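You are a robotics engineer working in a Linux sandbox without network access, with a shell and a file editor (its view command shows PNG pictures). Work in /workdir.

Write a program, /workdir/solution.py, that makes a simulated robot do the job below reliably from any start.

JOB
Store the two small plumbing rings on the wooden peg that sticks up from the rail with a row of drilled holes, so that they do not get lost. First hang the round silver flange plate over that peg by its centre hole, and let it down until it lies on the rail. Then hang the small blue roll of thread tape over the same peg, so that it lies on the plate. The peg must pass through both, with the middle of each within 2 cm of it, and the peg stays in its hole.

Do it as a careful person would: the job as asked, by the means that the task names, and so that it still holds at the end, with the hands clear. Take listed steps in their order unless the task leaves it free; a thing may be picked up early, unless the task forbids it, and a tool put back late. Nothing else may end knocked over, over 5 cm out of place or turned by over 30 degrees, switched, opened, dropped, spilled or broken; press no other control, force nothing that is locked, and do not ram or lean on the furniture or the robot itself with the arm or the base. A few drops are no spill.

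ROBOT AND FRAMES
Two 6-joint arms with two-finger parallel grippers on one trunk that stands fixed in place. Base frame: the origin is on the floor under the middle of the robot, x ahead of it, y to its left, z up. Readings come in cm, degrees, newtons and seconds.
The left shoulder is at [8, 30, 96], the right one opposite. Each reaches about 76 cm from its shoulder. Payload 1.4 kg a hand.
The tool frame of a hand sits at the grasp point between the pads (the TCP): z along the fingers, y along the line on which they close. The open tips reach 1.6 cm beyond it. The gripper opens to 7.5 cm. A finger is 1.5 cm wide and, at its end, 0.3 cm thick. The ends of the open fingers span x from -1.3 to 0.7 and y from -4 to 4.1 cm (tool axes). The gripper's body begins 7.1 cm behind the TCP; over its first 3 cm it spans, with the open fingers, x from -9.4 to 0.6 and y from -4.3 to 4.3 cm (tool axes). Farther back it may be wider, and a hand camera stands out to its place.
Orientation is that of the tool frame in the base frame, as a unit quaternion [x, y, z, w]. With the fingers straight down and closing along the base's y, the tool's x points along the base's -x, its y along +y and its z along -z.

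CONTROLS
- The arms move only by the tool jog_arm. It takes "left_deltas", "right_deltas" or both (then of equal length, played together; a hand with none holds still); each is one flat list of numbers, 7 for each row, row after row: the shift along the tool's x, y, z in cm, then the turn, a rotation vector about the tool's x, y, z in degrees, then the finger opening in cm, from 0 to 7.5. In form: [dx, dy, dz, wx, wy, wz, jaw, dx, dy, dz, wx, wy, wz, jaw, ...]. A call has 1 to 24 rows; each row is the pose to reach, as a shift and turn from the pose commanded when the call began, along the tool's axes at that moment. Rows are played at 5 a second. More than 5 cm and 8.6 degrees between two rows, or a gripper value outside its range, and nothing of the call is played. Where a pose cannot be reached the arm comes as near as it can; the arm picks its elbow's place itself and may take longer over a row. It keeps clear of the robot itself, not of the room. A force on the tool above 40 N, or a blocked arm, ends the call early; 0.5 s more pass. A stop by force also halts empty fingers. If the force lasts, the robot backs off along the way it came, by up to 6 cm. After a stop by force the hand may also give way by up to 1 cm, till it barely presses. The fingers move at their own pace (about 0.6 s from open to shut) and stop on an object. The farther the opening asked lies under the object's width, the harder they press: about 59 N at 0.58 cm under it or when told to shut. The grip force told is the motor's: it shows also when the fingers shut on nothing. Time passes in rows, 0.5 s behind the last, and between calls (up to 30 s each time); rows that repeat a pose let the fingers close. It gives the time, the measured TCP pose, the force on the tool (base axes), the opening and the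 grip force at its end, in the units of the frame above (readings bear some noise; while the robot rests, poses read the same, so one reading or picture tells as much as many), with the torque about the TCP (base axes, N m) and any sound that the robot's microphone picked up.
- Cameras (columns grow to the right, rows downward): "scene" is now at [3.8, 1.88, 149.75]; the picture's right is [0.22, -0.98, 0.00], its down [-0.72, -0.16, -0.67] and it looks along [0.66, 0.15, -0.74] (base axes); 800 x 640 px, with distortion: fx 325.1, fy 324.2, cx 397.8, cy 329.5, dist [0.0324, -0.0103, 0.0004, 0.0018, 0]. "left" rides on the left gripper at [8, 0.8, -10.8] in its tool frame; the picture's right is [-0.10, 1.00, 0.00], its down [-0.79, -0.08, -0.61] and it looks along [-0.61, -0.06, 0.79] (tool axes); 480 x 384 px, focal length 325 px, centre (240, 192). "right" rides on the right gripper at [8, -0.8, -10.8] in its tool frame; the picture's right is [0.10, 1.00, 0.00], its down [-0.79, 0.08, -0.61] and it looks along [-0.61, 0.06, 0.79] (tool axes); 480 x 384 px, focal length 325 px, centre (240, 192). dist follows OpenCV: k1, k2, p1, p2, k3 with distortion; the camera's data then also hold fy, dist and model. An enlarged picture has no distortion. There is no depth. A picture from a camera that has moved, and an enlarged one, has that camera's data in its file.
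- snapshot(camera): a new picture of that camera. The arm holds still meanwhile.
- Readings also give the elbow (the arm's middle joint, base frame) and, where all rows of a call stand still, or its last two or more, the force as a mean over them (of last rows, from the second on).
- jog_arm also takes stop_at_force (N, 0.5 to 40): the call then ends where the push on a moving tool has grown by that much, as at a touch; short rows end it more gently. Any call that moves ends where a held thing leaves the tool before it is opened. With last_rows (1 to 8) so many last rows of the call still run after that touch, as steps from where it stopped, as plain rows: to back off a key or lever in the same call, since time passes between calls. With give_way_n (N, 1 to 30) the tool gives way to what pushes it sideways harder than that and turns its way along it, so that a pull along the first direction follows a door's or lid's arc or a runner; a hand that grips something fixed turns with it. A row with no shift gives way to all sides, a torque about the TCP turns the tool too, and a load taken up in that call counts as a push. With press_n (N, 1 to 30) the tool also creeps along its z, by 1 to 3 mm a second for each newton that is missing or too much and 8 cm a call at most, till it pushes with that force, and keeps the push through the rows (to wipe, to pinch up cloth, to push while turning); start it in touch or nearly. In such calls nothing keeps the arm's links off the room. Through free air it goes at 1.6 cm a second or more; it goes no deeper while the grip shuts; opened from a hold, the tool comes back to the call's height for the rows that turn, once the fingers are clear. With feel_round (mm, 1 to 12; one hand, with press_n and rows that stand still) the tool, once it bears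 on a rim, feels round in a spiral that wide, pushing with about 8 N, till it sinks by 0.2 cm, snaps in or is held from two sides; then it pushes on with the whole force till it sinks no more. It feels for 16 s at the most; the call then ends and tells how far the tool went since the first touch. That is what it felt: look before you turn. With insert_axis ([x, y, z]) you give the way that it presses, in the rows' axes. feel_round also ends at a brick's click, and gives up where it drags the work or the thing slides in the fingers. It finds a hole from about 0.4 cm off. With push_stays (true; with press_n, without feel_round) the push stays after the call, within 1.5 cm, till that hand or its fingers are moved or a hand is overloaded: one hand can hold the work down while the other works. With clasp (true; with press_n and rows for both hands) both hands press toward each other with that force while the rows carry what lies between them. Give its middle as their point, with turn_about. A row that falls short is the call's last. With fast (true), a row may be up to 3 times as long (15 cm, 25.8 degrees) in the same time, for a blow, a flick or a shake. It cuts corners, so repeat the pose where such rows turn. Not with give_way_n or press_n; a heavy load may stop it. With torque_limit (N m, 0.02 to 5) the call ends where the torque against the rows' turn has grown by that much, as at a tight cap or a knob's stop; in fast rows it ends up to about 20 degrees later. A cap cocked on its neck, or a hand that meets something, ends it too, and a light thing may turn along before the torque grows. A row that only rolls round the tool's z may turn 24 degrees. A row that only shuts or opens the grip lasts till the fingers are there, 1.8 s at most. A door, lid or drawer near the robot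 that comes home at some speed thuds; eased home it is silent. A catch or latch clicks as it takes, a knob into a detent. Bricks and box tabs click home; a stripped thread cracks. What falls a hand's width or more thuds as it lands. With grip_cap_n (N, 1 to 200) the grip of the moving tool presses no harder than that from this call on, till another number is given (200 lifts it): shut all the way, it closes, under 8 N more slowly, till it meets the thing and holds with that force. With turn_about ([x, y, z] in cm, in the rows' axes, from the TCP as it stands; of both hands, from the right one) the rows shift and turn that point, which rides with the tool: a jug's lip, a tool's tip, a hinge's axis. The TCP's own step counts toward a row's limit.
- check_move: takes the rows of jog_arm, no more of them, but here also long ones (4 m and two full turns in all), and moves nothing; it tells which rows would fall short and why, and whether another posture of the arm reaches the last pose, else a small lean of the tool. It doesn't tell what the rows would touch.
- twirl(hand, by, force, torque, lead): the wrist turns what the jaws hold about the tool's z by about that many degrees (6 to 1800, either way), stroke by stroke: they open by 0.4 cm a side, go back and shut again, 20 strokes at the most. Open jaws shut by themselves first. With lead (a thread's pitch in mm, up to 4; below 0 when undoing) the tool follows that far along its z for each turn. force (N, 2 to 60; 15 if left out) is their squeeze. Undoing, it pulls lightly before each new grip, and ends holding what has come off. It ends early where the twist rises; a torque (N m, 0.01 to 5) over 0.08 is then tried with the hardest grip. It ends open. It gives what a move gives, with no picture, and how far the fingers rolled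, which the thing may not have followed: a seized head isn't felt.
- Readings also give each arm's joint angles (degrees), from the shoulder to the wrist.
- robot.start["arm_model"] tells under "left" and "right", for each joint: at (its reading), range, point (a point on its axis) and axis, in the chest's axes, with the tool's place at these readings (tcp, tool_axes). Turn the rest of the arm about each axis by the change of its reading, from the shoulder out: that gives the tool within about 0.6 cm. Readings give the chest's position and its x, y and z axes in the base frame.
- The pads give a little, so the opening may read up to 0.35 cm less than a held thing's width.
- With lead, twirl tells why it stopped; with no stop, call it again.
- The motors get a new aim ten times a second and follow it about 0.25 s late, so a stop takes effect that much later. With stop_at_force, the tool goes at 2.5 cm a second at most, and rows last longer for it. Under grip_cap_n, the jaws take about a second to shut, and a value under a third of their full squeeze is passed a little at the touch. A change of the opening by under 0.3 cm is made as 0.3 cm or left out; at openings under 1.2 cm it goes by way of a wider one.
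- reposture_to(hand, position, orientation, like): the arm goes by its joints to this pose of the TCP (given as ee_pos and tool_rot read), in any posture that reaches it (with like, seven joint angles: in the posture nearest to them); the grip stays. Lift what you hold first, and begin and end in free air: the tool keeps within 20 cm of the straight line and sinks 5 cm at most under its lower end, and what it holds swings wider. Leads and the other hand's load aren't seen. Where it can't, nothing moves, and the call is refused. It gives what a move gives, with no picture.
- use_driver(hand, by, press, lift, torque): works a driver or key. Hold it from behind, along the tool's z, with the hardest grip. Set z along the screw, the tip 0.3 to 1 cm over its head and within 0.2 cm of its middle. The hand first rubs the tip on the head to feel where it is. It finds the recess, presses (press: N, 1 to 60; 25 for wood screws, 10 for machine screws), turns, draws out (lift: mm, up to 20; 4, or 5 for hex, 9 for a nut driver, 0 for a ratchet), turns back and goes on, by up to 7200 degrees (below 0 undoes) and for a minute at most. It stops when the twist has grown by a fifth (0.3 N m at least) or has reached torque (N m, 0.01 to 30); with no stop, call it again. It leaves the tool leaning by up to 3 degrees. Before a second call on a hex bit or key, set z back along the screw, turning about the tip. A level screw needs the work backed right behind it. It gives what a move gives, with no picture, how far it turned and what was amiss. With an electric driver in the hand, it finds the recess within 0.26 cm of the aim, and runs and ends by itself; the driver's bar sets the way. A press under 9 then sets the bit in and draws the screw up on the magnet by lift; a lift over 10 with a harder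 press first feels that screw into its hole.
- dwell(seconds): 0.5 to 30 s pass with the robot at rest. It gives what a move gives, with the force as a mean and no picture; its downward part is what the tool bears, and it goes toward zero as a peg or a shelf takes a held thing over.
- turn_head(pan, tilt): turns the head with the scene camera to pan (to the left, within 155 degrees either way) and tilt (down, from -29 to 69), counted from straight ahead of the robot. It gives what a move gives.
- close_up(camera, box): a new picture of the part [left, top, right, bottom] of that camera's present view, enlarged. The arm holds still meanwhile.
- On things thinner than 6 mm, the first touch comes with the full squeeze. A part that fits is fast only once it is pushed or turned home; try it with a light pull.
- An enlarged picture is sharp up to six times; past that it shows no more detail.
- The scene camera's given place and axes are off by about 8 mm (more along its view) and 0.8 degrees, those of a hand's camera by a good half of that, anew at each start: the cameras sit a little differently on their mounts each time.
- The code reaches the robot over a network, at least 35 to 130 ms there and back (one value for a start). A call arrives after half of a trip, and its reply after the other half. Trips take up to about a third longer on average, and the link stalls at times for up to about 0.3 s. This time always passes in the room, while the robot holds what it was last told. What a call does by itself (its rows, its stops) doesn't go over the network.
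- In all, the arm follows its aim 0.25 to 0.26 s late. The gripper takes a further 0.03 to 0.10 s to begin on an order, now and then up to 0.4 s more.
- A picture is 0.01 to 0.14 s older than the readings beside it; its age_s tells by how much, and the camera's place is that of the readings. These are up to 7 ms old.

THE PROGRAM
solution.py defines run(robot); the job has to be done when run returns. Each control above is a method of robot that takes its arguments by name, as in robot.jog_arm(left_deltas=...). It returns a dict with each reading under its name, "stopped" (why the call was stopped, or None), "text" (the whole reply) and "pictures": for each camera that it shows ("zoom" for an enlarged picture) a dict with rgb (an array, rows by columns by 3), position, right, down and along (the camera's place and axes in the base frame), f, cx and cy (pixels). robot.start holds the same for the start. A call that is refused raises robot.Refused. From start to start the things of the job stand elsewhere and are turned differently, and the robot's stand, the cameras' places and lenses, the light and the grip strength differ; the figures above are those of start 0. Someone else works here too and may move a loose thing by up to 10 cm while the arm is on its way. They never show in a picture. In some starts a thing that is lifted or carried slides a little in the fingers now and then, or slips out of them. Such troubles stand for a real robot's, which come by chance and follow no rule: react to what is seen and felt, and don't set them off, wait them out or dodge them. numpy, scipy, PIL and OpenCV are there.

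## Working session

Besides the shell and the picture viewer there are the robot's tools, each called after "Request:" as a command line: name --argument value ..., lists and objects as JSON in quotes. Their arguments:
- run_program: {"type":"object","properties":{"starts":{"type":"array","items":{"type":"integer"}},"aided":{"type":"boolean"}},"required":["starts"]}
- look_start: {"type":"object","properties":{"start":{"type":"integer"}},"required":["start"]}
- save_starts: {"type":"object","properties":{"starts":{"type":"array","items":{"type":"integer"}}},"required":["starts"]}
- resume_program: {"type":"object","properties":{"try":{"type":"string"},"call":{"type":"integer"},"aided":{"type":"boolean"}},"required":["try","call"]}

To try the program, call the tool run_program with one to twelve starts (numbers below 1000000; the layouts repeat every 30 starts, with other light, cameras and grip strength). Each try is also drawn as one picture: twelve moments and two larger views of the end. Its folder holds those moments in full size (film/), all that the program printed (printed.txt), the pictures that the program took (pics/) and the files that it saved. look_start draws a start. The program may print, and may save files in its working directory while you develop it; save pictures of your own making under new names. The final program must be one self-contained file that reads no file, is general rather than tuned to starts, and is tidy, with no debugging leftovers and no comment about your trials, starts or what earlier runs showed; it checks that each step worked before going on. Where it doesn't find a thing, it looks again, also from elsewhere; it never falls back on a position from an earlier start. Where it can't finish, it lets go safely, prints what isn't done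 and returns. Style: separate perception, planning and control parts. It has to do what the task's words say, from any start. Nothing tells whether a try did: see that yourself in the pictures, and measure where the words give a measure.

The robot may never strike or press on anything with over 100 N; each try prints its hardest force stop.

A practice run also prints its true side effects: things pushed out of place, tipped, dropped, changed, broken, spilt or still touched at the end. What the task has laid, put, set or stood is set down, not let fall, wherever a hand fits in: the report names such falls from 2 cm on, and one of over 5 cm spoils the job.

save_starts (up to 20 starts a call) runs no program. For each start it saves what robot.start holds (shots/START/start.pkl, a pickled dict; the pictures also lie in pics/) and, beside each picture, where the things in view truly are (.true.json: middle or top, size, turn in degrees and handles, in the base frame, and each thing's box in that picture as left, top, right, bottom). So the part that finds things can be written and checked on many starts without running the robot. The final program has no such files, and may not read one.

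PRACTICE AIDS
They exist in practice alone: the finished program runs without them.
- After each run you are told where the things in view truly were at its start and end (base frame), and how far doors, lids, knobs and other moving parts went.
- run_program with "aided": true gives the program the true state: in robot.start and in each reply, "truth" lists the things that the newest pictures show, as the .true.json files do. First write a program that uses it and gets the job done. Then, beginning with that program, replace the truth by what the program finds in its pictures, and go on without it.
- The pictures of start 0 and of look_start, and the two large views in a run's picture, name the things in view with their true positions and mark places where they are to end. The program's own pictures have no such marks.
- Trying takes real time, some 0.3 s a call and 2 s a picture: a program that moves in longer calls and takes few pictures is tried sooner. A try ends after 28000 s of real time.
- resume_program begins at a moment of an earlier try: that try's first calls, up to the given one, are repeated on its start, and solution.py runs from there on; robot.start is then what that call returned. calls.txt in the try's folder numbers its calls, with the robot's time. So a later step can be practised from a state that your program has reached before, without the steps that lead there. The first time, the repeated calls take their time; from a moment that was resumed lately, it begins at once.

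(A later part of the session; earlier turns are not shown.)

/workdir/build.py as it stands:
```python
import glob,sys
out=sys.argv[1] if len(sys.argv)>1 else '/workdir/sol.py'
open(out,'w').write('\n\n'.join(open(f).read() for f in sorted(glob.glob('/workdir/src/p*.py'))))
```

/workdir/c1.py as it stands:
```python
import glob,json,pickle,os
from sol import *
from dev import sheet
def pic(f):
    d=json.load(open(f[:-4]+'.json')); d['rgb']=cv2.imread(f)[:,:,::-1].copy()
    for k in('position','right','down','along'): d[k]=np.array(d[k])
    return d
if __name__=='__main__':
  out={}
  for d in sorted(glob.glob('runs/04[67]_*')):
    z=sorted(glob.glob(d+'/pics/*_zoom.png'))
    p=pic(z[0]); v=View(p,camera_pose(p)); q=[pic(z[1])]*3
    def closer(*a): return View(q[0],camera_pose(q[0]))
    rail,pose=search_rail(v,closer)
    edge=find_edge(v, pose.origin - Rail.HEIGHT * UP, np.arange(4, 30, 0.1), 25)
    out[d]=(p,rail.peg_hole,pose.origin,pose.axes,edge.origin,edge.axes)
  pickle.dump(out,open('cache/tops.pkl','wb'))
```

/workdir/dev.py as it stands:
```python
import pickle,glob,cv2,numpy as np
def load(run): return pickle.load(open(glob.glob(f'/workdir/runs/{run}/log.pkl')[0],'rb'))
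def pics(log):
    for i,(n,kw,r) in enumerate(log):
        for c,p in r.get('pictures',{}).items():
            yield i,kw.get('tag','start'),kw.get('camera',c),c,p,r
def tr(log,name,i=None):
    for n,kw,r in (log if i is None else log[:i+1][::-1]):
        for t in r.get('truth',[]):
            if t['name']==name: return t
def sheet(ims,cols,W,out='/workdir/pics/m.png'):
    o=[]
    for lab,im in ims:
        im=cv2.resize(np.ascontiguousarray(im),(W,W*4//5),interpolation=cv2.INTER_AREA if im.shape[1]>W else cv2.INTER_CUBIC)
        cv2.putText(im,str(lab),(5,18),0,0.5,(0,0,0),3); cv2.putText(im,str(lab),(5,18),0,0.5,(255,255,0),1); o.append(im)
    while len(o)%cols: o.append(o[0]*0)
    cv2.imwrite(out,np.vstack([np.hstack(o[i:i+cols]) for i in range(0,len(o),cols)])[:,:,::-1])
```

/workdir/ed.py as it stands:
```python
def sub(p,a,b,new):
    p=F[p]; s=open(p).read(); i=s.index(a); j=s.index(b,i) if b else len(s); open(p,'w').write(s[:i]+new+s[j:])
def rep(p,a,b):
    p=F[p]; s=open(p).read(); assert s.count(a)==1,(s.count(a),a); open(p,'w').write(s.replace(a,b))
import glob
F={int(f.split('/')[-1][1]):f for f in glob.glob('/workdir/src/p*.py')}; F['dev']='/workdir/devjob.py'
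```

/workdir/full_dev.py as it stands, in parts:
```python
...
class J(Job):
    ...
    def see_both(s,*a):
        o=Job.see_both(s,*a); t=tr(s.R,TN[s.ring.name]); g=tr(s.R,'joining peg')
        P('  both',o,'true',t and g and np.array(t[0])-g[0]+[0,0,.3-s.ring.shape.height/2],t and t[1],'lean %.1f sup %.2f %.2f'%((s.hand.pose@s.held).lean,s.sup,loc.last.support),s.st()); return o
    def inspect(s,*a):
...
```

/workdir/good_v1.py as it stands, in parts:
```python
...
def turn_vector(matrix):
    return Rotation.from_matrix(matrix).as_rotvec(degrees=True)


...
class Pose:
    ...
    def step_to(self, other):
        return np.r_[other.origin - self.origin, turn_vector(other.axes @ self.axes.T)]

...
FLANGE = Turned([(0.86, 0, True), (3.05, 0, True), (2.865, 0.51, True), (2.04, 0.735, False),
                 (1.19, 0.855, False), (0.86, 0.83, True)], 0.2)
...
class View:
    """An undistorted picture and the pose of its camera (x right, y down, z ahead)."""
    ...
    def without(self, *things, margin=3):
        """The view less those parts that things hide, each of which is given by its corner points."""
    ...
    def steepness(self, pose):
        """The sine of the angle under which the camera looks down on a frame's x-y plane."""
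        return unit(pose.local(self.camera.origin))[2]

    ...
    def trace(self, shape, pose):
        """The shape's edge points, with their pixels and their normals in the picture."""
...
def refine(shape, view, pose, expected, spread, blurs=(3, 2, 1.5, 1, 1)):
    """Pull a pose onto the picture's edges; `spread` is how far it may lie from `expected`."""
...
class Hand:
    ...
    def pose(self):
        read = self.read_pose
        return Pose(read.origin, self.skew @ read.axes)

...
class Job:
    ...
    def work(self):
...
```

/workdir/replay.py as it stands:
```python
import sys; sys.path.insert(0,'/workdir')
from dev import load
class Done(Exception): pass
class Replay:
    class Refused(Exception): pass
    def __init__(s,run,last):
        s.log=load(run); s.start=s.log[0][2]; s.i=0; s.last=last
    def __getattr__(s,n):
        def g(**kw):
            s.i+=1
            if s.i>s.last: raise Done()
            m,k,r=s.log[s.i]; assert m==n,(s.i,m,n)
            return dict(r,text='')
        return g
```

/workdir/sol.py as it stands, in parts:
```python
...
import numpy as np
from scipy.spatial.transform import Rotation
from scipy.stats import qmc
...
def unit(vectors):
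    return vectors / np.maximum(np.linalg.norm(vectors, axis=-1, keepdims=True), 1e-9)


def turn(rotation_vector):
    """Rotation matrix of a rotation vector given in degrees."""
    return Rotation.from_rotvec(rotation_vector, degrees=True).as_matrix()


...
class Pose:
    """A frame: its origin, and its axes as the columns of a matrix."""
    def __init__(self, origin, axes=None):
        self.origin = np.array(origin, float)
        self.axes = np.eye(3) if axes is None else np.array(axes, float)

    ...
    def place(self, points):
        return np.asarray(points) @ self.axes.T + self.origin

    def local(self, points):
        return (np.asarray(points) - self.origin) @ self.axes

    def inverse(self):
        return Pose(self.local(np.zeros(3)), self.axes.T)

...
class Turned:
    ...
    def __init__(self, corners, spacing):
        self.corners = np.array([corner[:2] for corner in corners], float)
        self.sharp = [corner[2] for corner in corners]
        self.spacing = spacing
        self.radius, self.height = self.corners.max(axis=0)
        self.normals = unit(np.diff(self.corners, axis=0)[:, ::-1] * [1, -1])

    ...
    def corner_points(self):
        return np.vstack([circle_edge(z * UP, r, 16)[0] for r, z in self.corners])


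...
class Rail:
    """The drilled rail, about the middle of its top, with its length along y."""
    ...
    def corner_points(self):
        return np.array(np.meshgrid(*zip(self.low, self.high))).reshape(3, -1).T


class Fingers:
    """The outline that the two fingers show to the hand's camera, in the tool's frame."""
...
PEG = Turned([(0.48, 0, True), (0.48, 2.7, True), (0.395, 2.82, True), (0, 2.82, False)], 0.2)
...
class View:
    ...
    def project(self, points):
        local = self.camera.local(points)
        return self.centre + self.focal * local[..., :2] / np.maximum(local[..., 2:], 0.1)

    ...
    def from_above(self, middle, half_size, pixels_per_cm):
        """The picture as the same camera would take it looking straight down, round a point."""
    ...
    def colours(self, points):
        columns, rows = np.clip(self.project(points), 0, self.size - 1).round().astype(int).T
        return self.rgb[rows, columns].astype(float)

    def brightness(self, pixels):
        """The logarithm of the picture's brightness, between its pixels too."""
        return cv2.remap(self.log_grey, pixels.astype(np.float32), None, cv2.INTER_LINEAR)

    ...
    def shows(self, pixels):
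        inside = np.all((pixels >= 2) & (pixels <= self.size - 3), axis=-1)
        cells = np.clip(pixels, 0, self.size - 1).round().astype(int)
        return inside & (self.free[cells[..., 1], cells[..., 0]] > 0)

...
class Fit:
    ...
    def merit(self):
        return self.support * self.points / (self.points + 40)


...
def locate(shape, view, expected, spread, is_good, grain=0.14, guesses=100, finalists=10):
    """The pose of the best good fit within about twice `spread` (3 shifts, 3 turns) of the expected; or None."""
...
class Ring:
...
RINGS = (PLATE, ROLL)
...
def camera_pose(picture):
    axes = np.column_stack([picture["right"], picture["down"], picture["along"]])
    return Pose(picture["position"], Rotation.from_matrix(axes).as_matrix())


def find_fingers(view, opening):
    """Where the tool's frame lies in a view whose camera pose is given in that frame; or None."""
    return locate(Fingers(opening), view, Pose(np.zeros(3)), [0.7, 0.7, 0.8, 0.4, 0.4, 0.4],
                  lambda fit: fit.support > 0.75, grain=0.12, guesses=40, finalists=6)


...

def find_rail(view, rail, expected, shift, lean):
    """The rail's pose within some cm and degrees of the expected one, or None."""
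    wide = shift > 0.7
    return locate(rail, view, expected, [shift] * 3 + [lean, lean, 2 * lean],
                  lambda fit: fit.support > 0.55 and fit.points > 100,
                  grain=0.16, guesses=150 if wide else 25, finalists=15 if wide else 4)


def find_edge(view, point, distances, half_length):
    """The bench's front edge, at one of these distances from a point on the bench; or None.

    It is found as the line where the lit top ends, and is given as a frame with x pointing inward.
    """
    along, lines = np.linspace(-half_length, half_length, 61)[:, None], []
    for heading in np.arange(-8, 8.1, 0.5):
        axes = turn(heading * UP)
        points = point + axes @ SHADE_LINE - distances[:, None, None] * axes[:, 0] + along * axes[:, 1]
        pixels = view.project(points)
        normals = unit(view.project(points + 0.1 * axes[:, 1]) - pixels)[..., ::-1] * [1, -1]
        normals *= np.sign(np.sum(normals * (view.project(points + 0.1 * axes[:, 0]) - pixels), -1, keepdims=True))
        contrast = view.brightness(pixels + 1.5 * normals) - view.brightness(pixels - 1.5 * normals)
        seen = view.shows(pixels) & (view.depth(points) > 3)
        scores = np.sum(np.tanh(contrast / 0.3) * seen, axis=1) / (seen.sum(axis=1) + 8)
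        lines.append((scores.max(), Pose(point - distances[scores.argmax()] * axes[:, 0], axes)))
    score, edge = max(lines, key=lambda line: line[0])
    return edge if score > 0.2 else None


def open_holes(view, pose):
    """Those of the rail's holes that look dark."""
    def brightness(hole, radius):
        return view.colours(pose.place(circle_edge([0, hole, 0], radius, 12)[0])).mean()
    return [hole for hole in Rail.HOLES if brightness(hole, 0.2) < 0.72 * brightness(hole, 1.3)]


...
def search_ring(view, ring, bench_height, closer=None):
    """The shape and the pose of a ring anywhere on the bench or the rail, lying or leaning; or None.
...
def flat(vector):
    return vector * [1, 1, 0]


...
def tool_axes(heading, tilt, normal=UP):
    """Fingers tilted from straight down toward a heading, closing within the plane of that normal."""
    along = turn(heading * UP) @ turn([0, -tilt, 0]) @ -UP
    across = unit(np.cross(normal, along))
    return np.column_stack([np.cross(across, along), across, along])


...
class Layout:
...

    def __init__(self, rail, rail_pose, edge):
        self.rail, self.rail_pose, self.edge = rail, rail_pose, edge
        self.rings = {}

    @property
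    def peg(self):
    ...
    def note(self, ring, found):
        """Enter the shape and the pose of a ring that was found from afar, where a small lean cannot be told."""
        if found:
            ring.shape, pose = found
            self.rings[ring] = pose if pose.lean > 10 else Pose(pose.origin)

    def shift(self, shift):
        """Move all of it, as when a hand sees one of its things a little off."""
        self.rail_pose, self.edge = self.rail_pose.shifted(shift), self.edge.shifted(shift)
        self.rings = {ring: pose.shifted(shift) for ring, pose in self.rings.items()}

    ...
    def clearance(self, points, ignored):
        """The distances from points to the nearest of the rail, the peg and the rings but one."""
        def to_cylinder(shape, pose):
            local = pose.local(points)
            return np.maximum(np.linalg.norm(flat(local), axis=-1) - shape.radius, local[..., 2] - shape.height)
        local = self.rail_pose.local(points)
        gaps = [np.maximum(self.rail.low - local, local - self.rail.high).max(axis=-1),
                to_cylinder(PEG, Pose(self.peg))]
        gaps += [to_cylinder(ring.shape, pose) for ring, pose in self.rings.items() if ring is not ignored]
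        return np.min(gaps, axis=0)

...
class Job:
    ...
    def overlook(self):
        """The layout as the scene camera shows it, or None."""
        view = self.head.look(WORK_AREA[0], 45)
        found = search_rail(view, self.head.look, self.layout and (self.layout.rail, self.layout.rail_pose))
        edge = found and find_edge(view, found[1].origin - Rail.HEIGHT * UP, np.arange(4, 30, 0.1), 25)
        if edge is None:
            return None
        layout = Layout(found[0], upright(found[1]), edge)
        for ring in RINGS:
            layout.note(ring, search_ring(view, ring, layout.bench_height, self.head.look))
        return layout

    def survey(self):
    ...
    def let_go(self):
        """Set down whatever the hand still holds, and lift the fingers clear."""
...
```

View /workdir/pics/m.png

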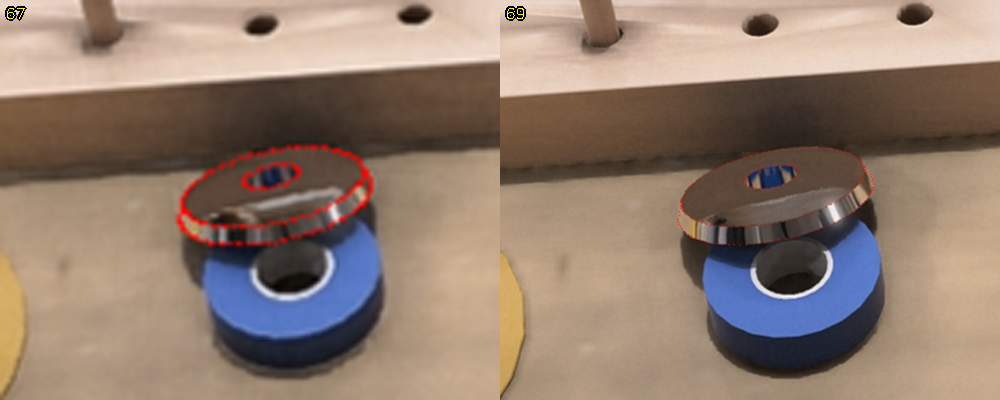

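```bash
cd /workdir && cat runs/046_start92/printed.txt | head -8; cat runs/047_start104/printed.txt | head -5; grep -n "SETBACK" runs/0[34]*/dbg.txt | grep -v "not to be seen l t[0-9]* tr.2" | cut -c1-200 | sed 's/runs.//;s/.dbg.txt//' | grep -i "between the fingers\|askew\|go down\|its place" | head -30; sed -n 1,200p runs/046_start92/calls.txt | cut -c1-60 | awk '{printf "%s:%s ", $1, substr($0,index($0,$2),28)}' | cut -c1-300
```

```text
Setback: the flange plate is not between the fingers.
Setback: the flange plate is not to be seen between the fingers.
Setback: the flange plate is not between the fingers.
Done: the flange plate lies on the peg.
Done: the roll of tape lies on the peg.
Setback: the flange plate is not between the fingers.
Done: the flange plate lies on the peg.
Done: the roll of tape lies on the peg.
031_start48:32:SETBACK the flange plate does not lie in its place l t122 tr[47.  0.] op7.47 0.1N el62 [69.7, 13.6, 93.8] [58.7, 5.6, 90.7]
034_start60:19:SETBACK the flange plate is not between the fingers l t64 tr[42.  1.] op4.64 0.1N el96 [24.6, 6.6, 4.3]31 [64.5, 5.8, 90.7]
034_start75:24:SETBACK the flange plate does not stay between the fingers l t105 tr[40.  1.] op4.66 0.0N el67 [55.4, -1.3, 90.5] [56.1, 10.2, 90.7]
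034_start75:45:SETBACK the flange plate is not between the fingers l t177 tr[49. -1.] op4.51 0.1N el72 [57.6, 2.9, 90.5] [56.1, 10.2, 90.7]
036_start60:21:SETBACK the flange plate is not between the fingers l t86 tr[42.  1.] op4.48 0.1N el84 [58.8, 23.1, 90.5]180 [64.5, 5.8, 90.7]
036_start62:20:SETBACK the flange plate is not between the fingers l t65 tr[41.  1.] op4.99 20.7N el68 [58.7, 6.2, 92.5]44 [57.7, 20.9, 90.7]
036_start63:39:SETBACK the flange plate does not go down the peg l t126 tr[48.  3.] op5.93 16.8N el54 [70.2, 18.5, 95.5]5 [60.9, 9.9, 90.7]
036_start75:40:SETBACK the flange plate does not go down the peg l t140 tr[52.  2.] op5.96 20.2N el51 [70.1, 13.4, 95.8]10 [56.1, 10.2, 90.7]
044_start77:27:SETBACK the flange plate is not between the fingers l t129 tr[43.  0.] op4.38 0.1N el32 [54.2, -8.6, 90.5] [57.4, 7.4, 90.7]
044_start85:34:SETBACK the flange plate does not lie in its place l t140 tr[44.  0.] op7.46 0.0N el75 [65.2, 13.3, 93.9] [57.4, 4.0, 90.7]
044_start85:45:SETBACK the roll of tape does not lie in its place l t188 tr[45. -0.] op6.89 0.1N el76 [65.2, 13.3, 93.8] [64.9, 13.5, 95.0]
048_start106:25:SETBACK the flange plate is not between the fingers l t102 tr[44.  0.] op4.39 0.0N el74 [59.4, 8.1, 91.7]24 [56.1, 7.5, 90.7]
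048_start108:31:SETBACK the flange plate sits askew in the fingers l t189 tr[61.  2.] op6.01 18.7N el80 [63.8, 15.6, 96.9]10 [58.7, 5.6, 90.7]
1:2.0 s jog_arm 2:2.1 s snapshot 3:2.4 s close_up 4:4.2 s close_up 5:5.4 s close_up 6:6.1 s close_up 7:9.2 s jog_arm 8:9.3 s snapshot 9:14.1 s jog_arm 10:16.9 s jog_arm 11:17.0 s snapshot 12:20.6 s jog_arm 13:20.6 s snapshot 14:22.6 s jog_arm 15:22.7 s snapshot 16:24.9 s jog_arm 17:25.0 s snapshot 1
```

```bash
cd /workdir && cat > c5.py <<'EOF'
from dev import *
from sol import *
log=load('048_start108')
for i,tag,cam,c,p,r in pics(log):
    t=tr(log,'pipe flange',i)
    if tag in('pinch','hang') and i<100: print(i,tag,t and (t['centre'],t['tilt']),end=' | ')
EOF
python c5.py; echo; ls runs/046_start92/pics | grep -v json | tr '\n' ' ' | sed 's/_left.png//g;s/_zoom.png/z/g'; sed -n 20,32p runs/048_start108/dbg.txt | cut -c1-200
```

```text
86 pinch ([53.2, 0.2, 90.5], 0) | 88 pinch ([53.2, 0.2, 90.5], 0) | 90 pinch ([53.2, 0.2, 90.5], 0) | 92 pinch ([53.2, 0.2, 90.5], 0) | 94 pinch ([53.2, 0.2, 90.5], 0) | 98 pinch ([58.3, 0.1, 93.4], 1) | 
000 000_right.png 000_scene.png 002 003z 004z 005z 007z 009 013 016 018 020 023 025 027 030 032 034 042 045 047 049 052 059z 060z 062z 063z 066 070 073 075 077 080 082 084 087 089 091 099 101 103 106 108 114 125z 126z 127z 128z 131 135 137 139 142 144 146 148 153 155 157 160 162 164 166 168 171 177 180 182 184 186 193z 194z 195z 196z 198 202 204 206 208 210 213 215 217 219 221 223 230 232 234 236 238 244 246 248 250 253 255 259 262 265 267 269 271 275 277 279 282 284 286 290    inset 1.30 true 1.3 head 1.0
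  pull [-0.43  0.16] [2.93 0.12 0.22] [5.7, -3.0, 2.3] ([53.2, 0.1, 90.5], 0)
   inset 0.79 true 0.8 head 1.0
   inset 0.79 true 0.8 head 1.0
  pinch [-2.86 -0.63  2.08] [1.5, -1.1, 1.3]
  pinch [-2.66  0.02  1.31] [-0.2, -0.4, 0.7]
  pinch [-2.97  0.31 -1.5 ] [-2.8, 2.7, 0.1]
  pinch [-2.67 -0.07 -1.38] [2.1, -1.1, 0.6]
  pinch [-1.26 -0.01 -1.27] [-6.8, 4.6, 0.1]
pinched [-1.26 -0.03 -1.35] l t185 tr[43. -0.] op6.01 18.5N el54 [58.3, 0.1, 93.4]1 [58.7, 5.6, 90.7]
  both [-6.54  2.18  2.4 ] true [-6.2   2.1   3.07] 10 lean 20 l t189 tr[61.  2.] op6.01 18.7N el80
SETBACK the flange plate sits askew in the fingers l t189 tr[61.  2.] op6.01 18.7N el80 [63.8, 15.6, 96.9]10 [58.7, 5.6, 90.7]
 release flan room -3.47 lag [-0.12  0.01 -0.99] lean 1 [62.5, 15.7, 92.7]12 [58.7, 5.6, 90.7]
```

```bash
cd /workdir && cat > c5.py <<'EOF'
import good_v1 as S, pickle
from good_v1 import *
from replay import *
from dev import sheet,tr
np.set_printoptions(precision=2,suppress=True)
ims=[]
class K(Job):
    def see_held(s):
        h=s.hand; exp=h.pose@s.held
        v=Job.see_held(s); p=h.pose@s.held; t=tr(R.log,'pipe flange',R.i)
        f=refine(FLANGE,View(R.log[R.i][2]['pictures']['left'],v.camera).without(),p,p,[.01]*6,(1,))
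        print(R.i,'exp n',exp.axes[:,2],'seen n',p.axes[:,2],round(p.lean),'true',t['tilt'],'steep %.2f'%v.steepness(p),'sup %.2f'%f.support,f.points,'skew',turn_vector(h.skew),'peg',s.layout.peg,'held',s.held.origin)
        im=v.rgb.copy(); im=cv2.resize(im,None,fx=2,fy=2)
        for q in v.trace(FLANGE,p)[1]: cv2.circle(im,tuple((2*q+.5).round().astype(int)),1,(255,0,0))
        ims.append((R.i,im[100:500,230:730]))
        return v
R=Replay('048_start108',103)
try: K(R).work()
except (Done,Setback) as e: print(repr(e))
for n in('047_start106/pics/077','047_start106/pics/079','046_start92/pics/108','046_start92/pics/114'):
    ims.append((n,cv2.resize(cv2.imread(f'runs/{n}_left.png')[:,:,::-1],None,fx=2,fy=2)[100:500,230:730]))
sheet(ims,3,450)
EOF
python c5.py
```

```text
Setback('the fingers do not get to the flange plate')
```

View /workdir/pics/m.png

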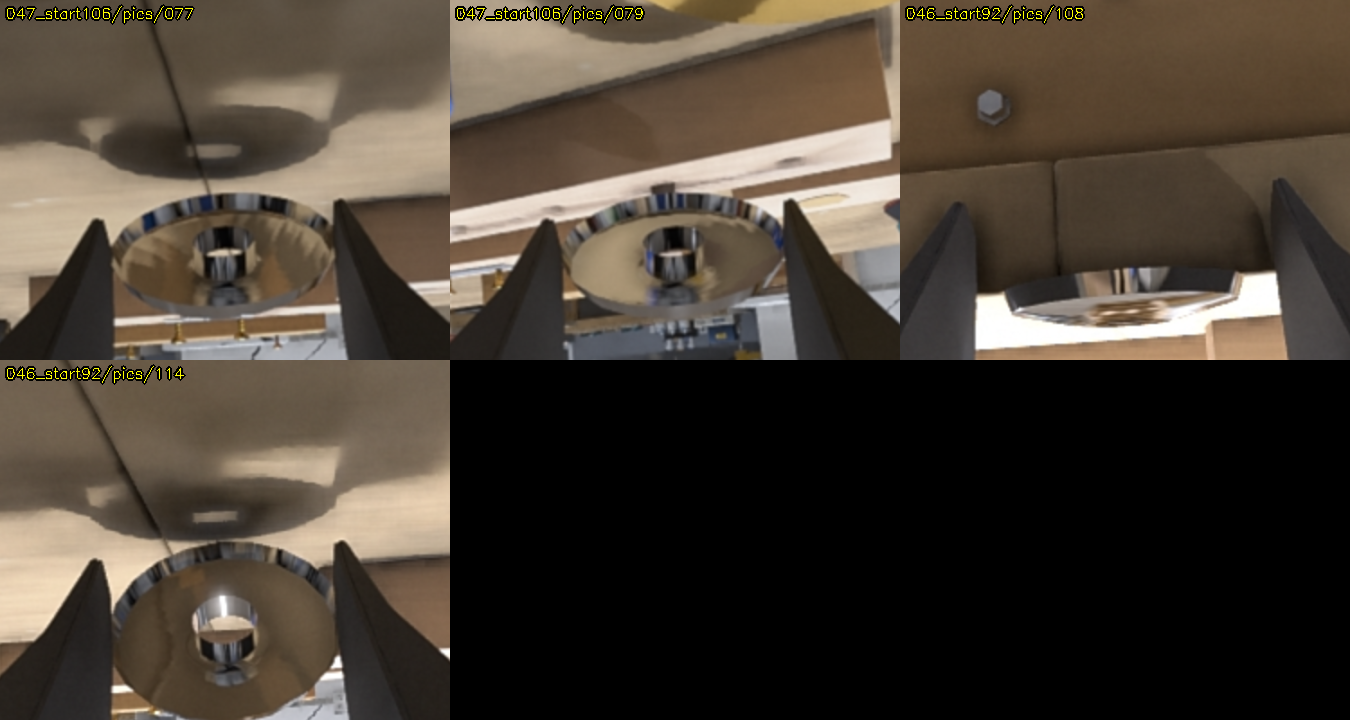

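```bash
cd /workdir && python - <<'EOF'
s=open('c5.py').read()
s=s.replace('''try: K(R).work()
except (Done,Setback) as e: print(repr(e))''','''j=K(R)
try:
  while True:
    try: j.work()
    except Setback as e: print(repr(e),R.i); j.let_go()
except Done: pass''')
s=s[:s.index("for n in('047")]+"sheet(ims,2,450)\n"
open('c5.py','w').write(s)
EOF
python c5.py
```

```text
Setback('the fingers do not get to the flange plate') 27
98 exp n [-0.02  0.01  1.  ] seen n [-0.03  0.01  1.  ] 2 true 1 steep 0.20 sup 0.71 196 skew [ 1.66  2.19 -0.45] peg [71.49 13.76 93.43] held [-1.34  0.01  1.48]
100 exp n [-0.18  0.04  0.98] seen n [-0.18  0.05  0.98] 11 true 10 steep 0.20 sup 0.67 196 skew [ 1.66  2.19 -0.45] peg [71.49 13.76 93.43] held [-1.33 -0.01  1.46]
Setback('the flange plate sits askew in the fingers') 100
```

View /workdir/pics/m.png

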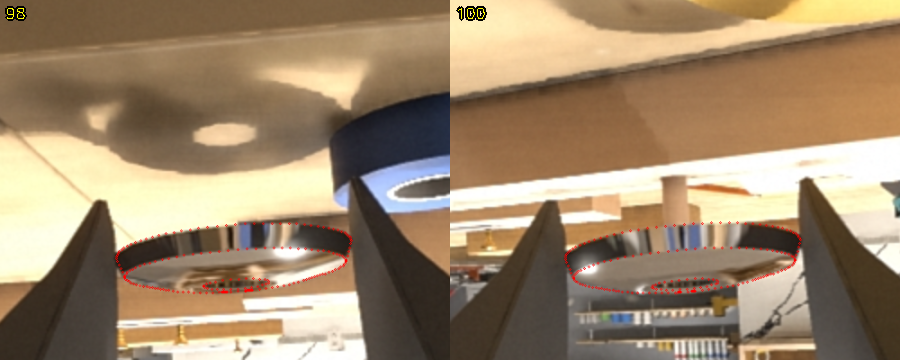

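```bash
cd /workdir && cat > c6.py <<'EOF'
import good_v1 as S, pickle, copy
from good_v1 import *
from replay import *
from dev import sheet,tr
np.set_printoptions(precision=2,suppress=True)
ims=[]
fr=S.find_rail
def draw(v,shape,p,lab):
    im=cv2.resize(v.rgb,None,fx=2,fy=2)
    for q in v.trace(shape,p)[1]: cv2.circle(im,tuple((2*q+.5).round().astype(int)),1,(255,0,0),2)
    ims.append((lab,im))
def find_rail(view,rail,exp,shift,lean):
    p=fr(view,rail,exp,shift,lean)
    if R.i==100:
        f=p and refine(rail,view,p,p,[.01]*6,(1,)); print(R.i,shift,p and (exp.step_to(p),f.support,f.points))
        draw(view,rail,exp,'exp')
        if p: draw(view,rail,p,'fit')
    return p
S.find_rail=find_rail
R=Replay('048_start108',103)
j=Job(R)
try:
  while True:
    try: j.work()
    except Setback as e: print(repr(e),R.i); j.let_go()
except Done: pass
sheet(ims,2,640)
EOF
python c6.py
```

```text
Setback('the fingers do not get to the flange plate') 27
100 1.2 (array([-1.36, -0.41,  0.51,  1.18,  9.69,  1.36]), np.float64(0.8591616105801912), 354)
Setback('the flange plate sits askew in the fingers') 100
```

View /workdir/pics/m.png

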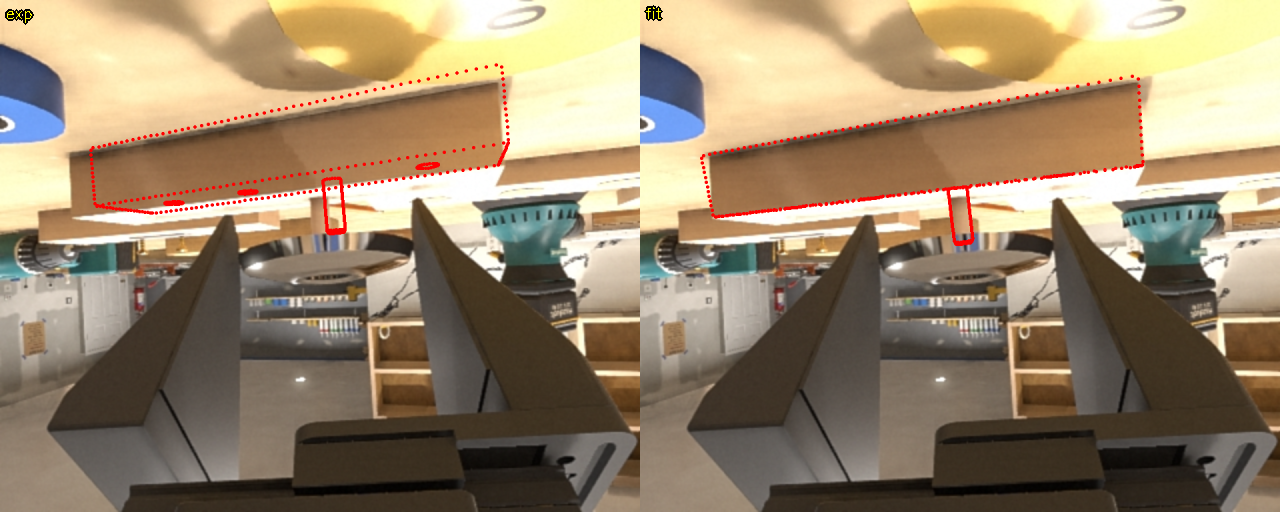

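```bash
cd /workdir && cat > e6.py <<'EOF'
from ed import *
sub(4,'''def find_rail(''','''def find_edge(''','''def find_rail(view, rail, expected, shift, lean):
    """The rail's pose within some cm and degrees of the expected one, or None."""
    def is_good(fit):
        return fit.support > 0.55 and fit.points > 100 and (expected.inverse() @ fit.pose).lean < 2 * lean + 1

    wide = shift > 0.7
    return locate(rail, view, expected, [shift] * 3 + [lean, lean, 2 * lean], is_good,
                  grain=0.16, guesses=150 if wide else 25, finalists=15 if wide else 4)


''')
rep(4,'''def open_holes(''','''def find_clutter(view, edge):
    """The points of the bench that other things cover, as they are much darker than its wood or of another hue."""
    insets, sides = np.meshgrid(np.arange(1.5, 22, 0.5), np.arange(-40, 40, 0.5))
    grid = edge.place(np.dstack([insets, sides, 0 * sides]))
    shown = view.shows(view.project(grid))
    tones = np.log(view.colours(grid.reshape(-1, 3)) + 5).reshape(grid.shape)
    tones -= np.median(tones[shown], axis=0)
    odd = shown & ((np.abs(tones[..., 2] - tones[..., 0]) > 0.22) | (tones.mean(axis=2) < -0.7))
    return grid[cv2.morphologyEx(odd.astype(np.uint8), cv2.MORPH_OPEN, np.ones((3, 3))) > 0]


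def open_holes(''')
EOF
python e6.py && python build.py && cat > c2.py <<'EOF'
import pickle
from sol import *
from dev import sheet
ims=[]
for d,(p,h,o,a,eo,ea) in list(pickle.load(open('cache/tops.pkl','rb')).items()):
    v=View(p,camera_pose(p)); bh=o[2]-Rail.HEIGHT; mid=np.r_[eo[0]+12,eo[1]-6,bh]
    hull=[Pose(o,a).place(Rail().corner_points())]
    for r in RINGS:
        s,q=search_ring(v,r,bh) or (None,None)
        if q: hull.append(r.hull(q))
    c=find_clutter(v.without(*hull,margin=6),Pose(eo,ea))
    t=v.from_above(mid,(24,30),5); im=t.rgb.copy()
    for q in t.project(c): cv2.circle(im,tuple(q.round().astype(int)),0,(255,0,0))
    ims.append((d[-3:],im))
sheet(ims,5,290)
EOF
python c2.py
```

```text
(no output)
```

View /workdir/pics/m.png

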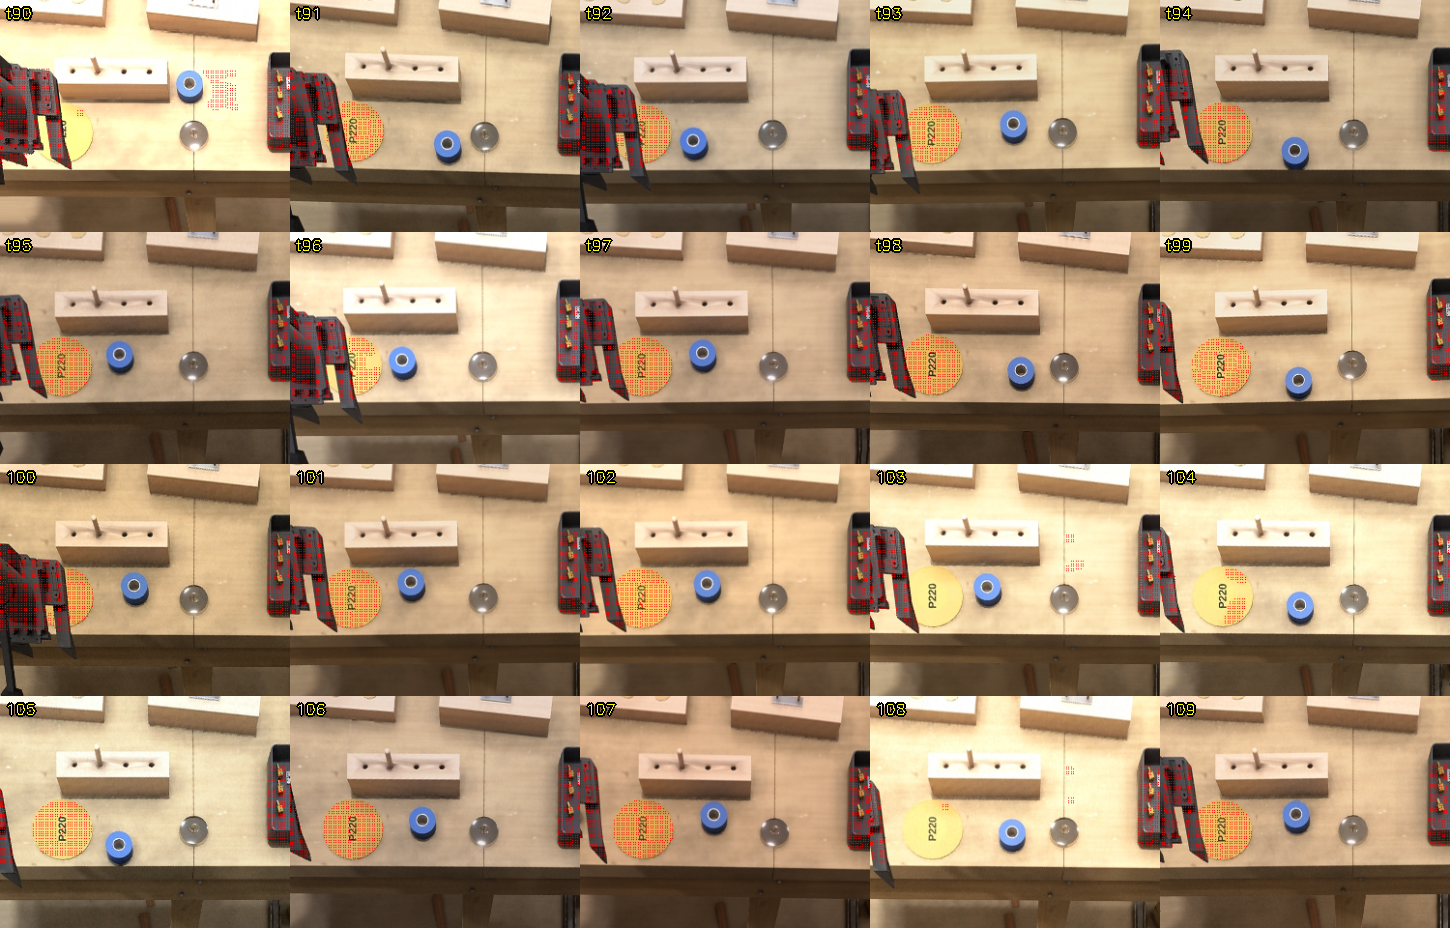

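```bash
cd /workdir && cat > c7.py <<'EOF'
import pickle
from sol import *
np.set_printoptions(precision=2,suppress=True)
for d,(p,h,o,a,eo,ea) in list(pickle.load(open('cache/tops.pkl','rb')).items()):
    v=View(p,camera_pose(p)); bh=o[2]-Rail.HEIGHT; edge=Pose(eo,ea)
    hull=[Pose(o,a).place(Rail().corner_points())]
    for r in RINGS:
        s,q=search_ring(v,r,bh) or (None,None)
        if q: hull.append(r.hull(q))
    v=v.without(*hull,margin=6)
    insets, sides = np.meshgrid(np.arange(1.5, 22, 0.5), np.arange(-40, 40, 0.5))
    grid = edge.place(np.dstack([insets, sides, 0 * sides]))
    shown = v.shows(v.project(grid)); rgb=v.colours(grid.reshape(-1, 3)).reshape(grid.shape)
    t=np.log(rgb+5); t-=np.median(t[shown],axis=0); t=cv2.blur(t,(3,3))
    r=np.hypot(insets-8.1,sides-11); disc=(r<5)&(sides<9); wood=shown&(r>7.5)&(sides<6)&(sides>-27)
    for nm,f in(('BR',t[...,2]-t[...,0]),('BG',t[...,2]-t[...,1]),('B',t[...,2])):
        print(d[-3:] if nm=='BR' else '',nm,np.percentile(f[disc],[50,95]),np.percentile(f[wood],[.5,3]),end=' ')
    print()
EOF
python c7.py
```

```text
t90 BR [-0.12 -0.08] [-0.02  0.01]  BG [-0.21 -0.18] [0.04 0.04]  B [-0.11 -0.07] [-0.05  0.01] 
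t91 BR [-0.33 -0.3 ] [0.02 0.04]  BG [-0.27 -0.25] [0.04 0.05]  B [-0.17 -0.13] [-0.03  0.01] 
t92 BR [-0.36 -0.33] [0.01 0.02]  BG [-0.29 -0.27] [0.02 0.03]  B [-0.14 -0.11] [-0.04  0.03] 
t93 BR [-0.27 -0.24] [0.04 0.06]  BG [-0.24 -0.21] [0.05 0.07]  B [-0.15 -0.12] [-0.07  0.01] 
t94 BR [-0.34 -0.32] [0.   0.03]  BG [-0.28 -0.27] [0.03 0.04]  B [-0.2  -0.17] [-0.29 -0.03] 
t95 BR [-0.32 -0.3 ] [0.07 0.07]  BG [-0.25 -0.24] [0.08 0.08]  B [-0.15 -0.12] [-0.07  0.02] 
t96 BR [-0.24 -0.21] [0.03 0.04]  BG [-0.26 -0.23] [0.02 0.03]  B [-0.1  -0.07] [-0.01  0.03] 
t97 BR [-0.33 -0.3 ] [0.04 0.06]  BG [-0.26 -0.24] [0.06 0.07]  B [-0.15 -0.11] [-0.05  0.02] 
t98 BR [-0.34 -0.3 ] [-0.05  0.03]  BG [-0.27 -0.25] [-0.01  0.04]  B [-0.17 -0.13] [-0.25 -0.07] 
t99 BR [-0.31 -0.25] [0.01 0.03]  BG [-0.28 -0.23] [0.01 0.04]  B [-0.23 -0.15] [-0.08 -0.05] 
100 BR [-0.4  -0.38] [-0.11 -0.08]  BG [-0.34 -0.32] [-0.07 -0.05]  B [-0.18 -0.15] [-0.11 -0.04] 
101 BR [-0.31 -0.28] [0.06 0.07]  BG [-0.26 -0.24] [0.07 0.08]  B [-0.17 -0.13] [-0.04  0.01] 
102 BR [-0.3  -0.28] [0.07 0.08]  BG [-0.24 -0.22] [0.08 0.09]  B [-0.14 -0.1 ] [-0.    0.04] 
103 BR [-0.09 -0.07] [0.   0.05]  BG [-0.14 -0.12] [0.05 0.07]  B [-0.04 -0.02] [-0.25 -0.  ] 
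104 BR [-0.24 -0.15] [-0.01  0.03]  BG [-0.24 -0.19] [-0.    0.03]  B [-0.18 -0.1 ] [-0.32 -0.05] 
105 BR [-0.28 -0.26] [-0.02  0.02]  BG [-0.25 -0.23] [-0.01  0.02]  B [-0.17 -0.15] [-0.11 -0.05] 
106 BR [-0.38 -0.34] [-0.02 -0.  ]  BG [-0.31 -0.28] [0.   0.01]  B [-0.25 -0.2 ] [-0.11 -0.06] 
107 BR [-0.37 -0.34] [0.   0.02]  BG [-0.3  -0.28] [0.02 0.03]  B [-0.25 -0.18] [-0.2  -0.03] 
108 BR [-0.08 -0.05] [-0.03  0.  ]  BG [-0.15 -0.13] [0.03 0.04]  B [-0.07 -0.04] [-0.22 -0.06] 
109 BR [-0.32 -0.29] [0.03 0.06]  BG [-0.26 -0.24] [0.05 0.07]  B [-0.17 -0.13] [-0.05  0.01] 
```

```bash
cd /workdir && cat > e6.py <<'EOF'
from ed import *
sub(4,'''    tones -= np.median(tones[shown]''','''def open_holes''','''    hues, brightness = tones[..., 2] - tones[..., 1], tones.mean(axis=2)
    dark = brightness < np.median(brightness[shown]) - 0.7
    hues -= np.median(hues[shown & ~dark])
    odd = shown & (dark | (hues < -0.13) | (hues > 0.35))
    return grid[cv2.morphologyEx(odd.astype(np.uint8), cv2.MORPH_OPEN, np.ones((3, 3))) > 0]


''')
EOF
python e6.py && python build.py && python c2.py
```

```text
(no output)
```

View /workdir/pics/m.png

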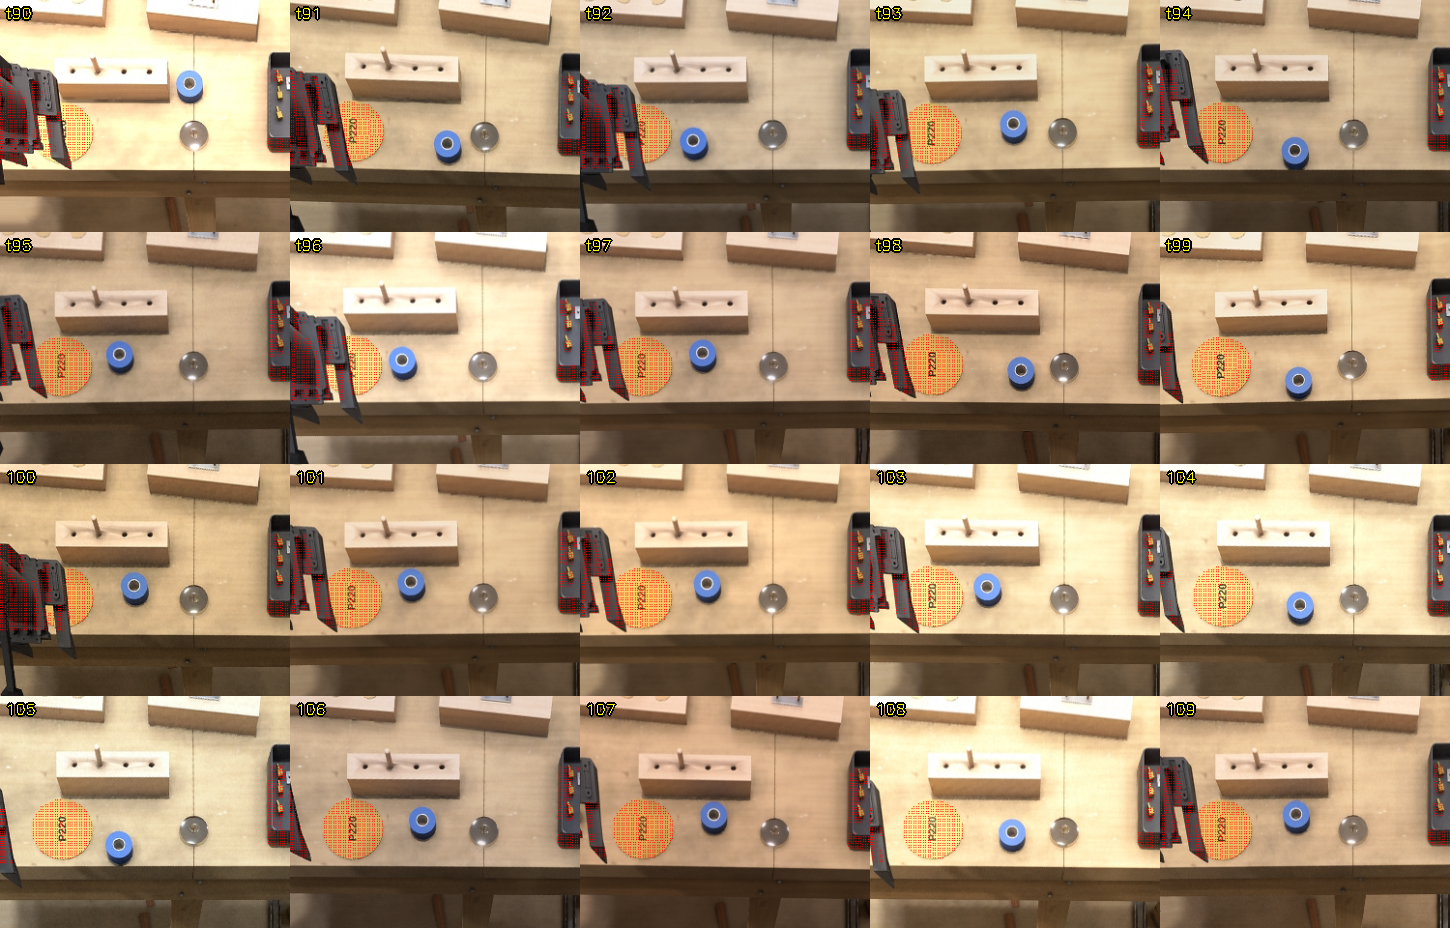

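```bash
cd /workdir && cat > e6.py <<'EOF'
from ed import *
rep(4,'np.median(brightness[shown]) - 0.7','np.median(brightness[shown]) - 0.55')
rep(0,'from scipy.spatial.transform','from scipy.spatial import KDTree\nfrom scipy.spatial.transform')
rep(5,'''    def __init__(self, rail, rail_pose, edge):
        self.rail, self.rail_pose, self.edge = rail, rail_pose, edge
        self.rings = {}
''','''    def __init__(self, rail, rail_pose, edge):
        self.rail, self.rail_pose, self.edge = rail, rail_pose, edge
        self.rings = {}
        self.clutter = KDTree(np.empty((0, 3)))
''')
rep(5,'''    def shift(self, shift):''','''    def note_clutter(self, points):
        self.clutter = KDTree(flat(self.rail_pose.local(points)))

    def hulls(self):
        rings = [ring.hull(pose) for ring, pose in self.rings.items()]
        return [self.rail_pose.place(self.rail.corner_points()), *rings]

    def shift(self, shift):''')
rep(5,'''to the nearest of the rail, the peg and the rings but one."""''','''to the nearest of the rail, the peg, the clutter and the rings but one."""''')
rep(5,'''                to_cylinder(PEG, Pose(self.peg))]
''','''                to_cylinder(PEG, Pose(self.peg)),
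                np.maximum(self.clutter.query(flat(local))[0], points[..., 2] - self.bench_height - 0.3)]
''')
rep(7,'''            layout.note(ring, search_ring(view, ring, layout.bench_height, self.head.look))
        return layout''','''            layout.note(ring, search_ring(view, ring, layout.bench_height, self.head.look))
        layout.note_clutter(find_clutter(view.without(*layout.hulls(), margin=6), edge))
        return layout''')
EOF
python e6.py && python build.py && cat > c8.py <<'EOF'
from sol import *
from c1 import pic
from dev import sheet,load
import glob,time
np.set_printoptions(precision=2,suppress=True)
A=tool_axes(0,43); ims=[]
def mount_for(run):
    p=pic(f'runs/{run}/pics/002_left.png')
    m=Pose([8,.8,-10.8],Rotation.from_matrix(np.column_stack([unit(np.array([-.1,1,0])),[-.79,-.08,-.61],[-.61,-.06,.79]])).as_matrix())
    return find_fingers(View(p,m),7.5).inverse()@m
for run,n in(('047_start106','077'),('047_start106','079'),('046_start92','114'),('046_start92','059'),('046_start92','177'),('046_start92','236')):
    f=f'runs/{run}/pics/{n}_left.png'
    if not glob.glob(f): continue
    m=mount_for(run); T=Pose([0,0,0],A)
    v=View(pic(f),T@m).without(*[T.place(o) for o in Fingers(5.95).outlines],margin=1)
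    exp=Pose(T.place([-1.34,0,1.48]))
    best=[]
    for s in range(0,76,15):
        pivot=exp.origin-[.9,0,-.2]; R=turn([0,s,0]); e=Pose(pivot+R@(exp.origin-pivot),R)
        p=locate(FLANGE,v,e,[.4]*3+[2,5,.1],lambda f:True,guesses=25,finalists=5); ft=refine(FLANGE,v,p,p,[.01]*6,(1,))
        best.append((ft.merit(),ft)); print(n,s,turn_vector(p.axes),p.origin-e.origin,'%.2f'%ft.support,ft.points)
    p=max(best,key=lambda b:b[0])[1].pose
    im=cv2.resize(v.rgb,None,fx=2,fy=2)
    for q in v.trace(FLANGE,p)[1]: cv2.circle(im,tuple((2*q+.5).round().astype(int)),1,(255,0,0))
    ims.append((n,im[160:560,230:730]))
sheet(ims,3,400)
EOF
python c8.py
```

```text
077 0 [0.33 1.48 0.  ] [-0.2   0.05  1.23] 0.65 156
077 15 [0.37 6.34 0.05] [0.18 0.04 1.39] 0.61 209
077 30 [ 2.08 39.59  0.56] [ 0.13  0.05 -0.39] 0.71 153
077 45 [ 2.14 39.77  0.88] [ 0.34  0.05 -0.24] 0.71 153
077 60 [-2.06 49.19 -1.2 ] [ 0.36 -0.34  0.33] 0.44 145
077 75 [ 0.02 73.27  0.01] [-0.08  0.    1.03] 0.33 100
079 0 [-3.49  3.93  0.  ] [ 0.09 -0.02  0.49] 0.48 168
079 15 [3.13 5.48 0.4 ] [-0.39  0.07  1.02] 0.31 207
079 30 [ 2.42 39.74  0.64] [ 0.18  0.05 -0.4 ] 0.63 153
079 45 [ 0.13 32.7   0.05] [0.15 0.33 0.08] 0.50 144
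079 60 [-0.58 59.75 -0.33] [-0.15  0.24  0.95] 0.40 135
079 75 [-0.17 72.28 -0.12] [0.16 0.21 1.08] 0.36 106
114 0 [ 0.68 -5.71 -0.02] [-0.28 -0.55 -0.74] 0.28 153
114 15 [ 0.95 24.32  0.15] [-0.25 -0.2  -0.64] 0.23 147
114 30 [-0.34 49.16 -0.12] [0.52 0.03 0.65] 0.45 154
114 45 [ 0.12 56.94  0.05] [0.45 0.01 0.66] 0.73 146
114 60 [ 0.04 57.73  0.02] [0.74 0.01 0.76] 0.73 146
114 75 [ 0.06 58.38  0.03] [1.03 0.   0.8 ] 0.72 148
177 0 [ 0.11  1.69 -0.  ] [-0.12 -0.48  0.76] 0.61 154
177 15 [ 0.17 10.28  0.03] [-0.68 -0.3   0.88] 0.49 192
177 30 [ 0.26 26.81  0.07] [ 0.11 -0.97  0.85] 0.32 130
177 45 [ 1.05 36.08  0.4 ] [ 0.05 -0.92  0.66] 0.27 129
177 60 [ 0.09 60.73  0.05] [ 0.17 -1.04  0.28] 0.30 128
177 75 [ 0.1  68.98  0.07] [ 0.48 -0.89  0.55] 0.29 117
236 0 [-0.29  0.2  -0.  ] [ 1.05 -0.09  0.59] 0.61 186
236 15 [ 0.68 17.5   0.09] [ 0.74 -0.08  0.59] 0.53 192
236 30 [-0.61 17.47 -0.14] [0.49 0.55 0.83] 0.52 165
236 45 [ 0.15 54.4   0.05] [ 0.09  0.46 -0.15] 0.39 137
236 60 [-0.53 58.96 -0.3 ] [ 0.41  0.41 -0.17] 0.35 142
236 75 [ 0.24 62.97  0.12] [ 0.93  0.35 -0.14] 0.36 140
```

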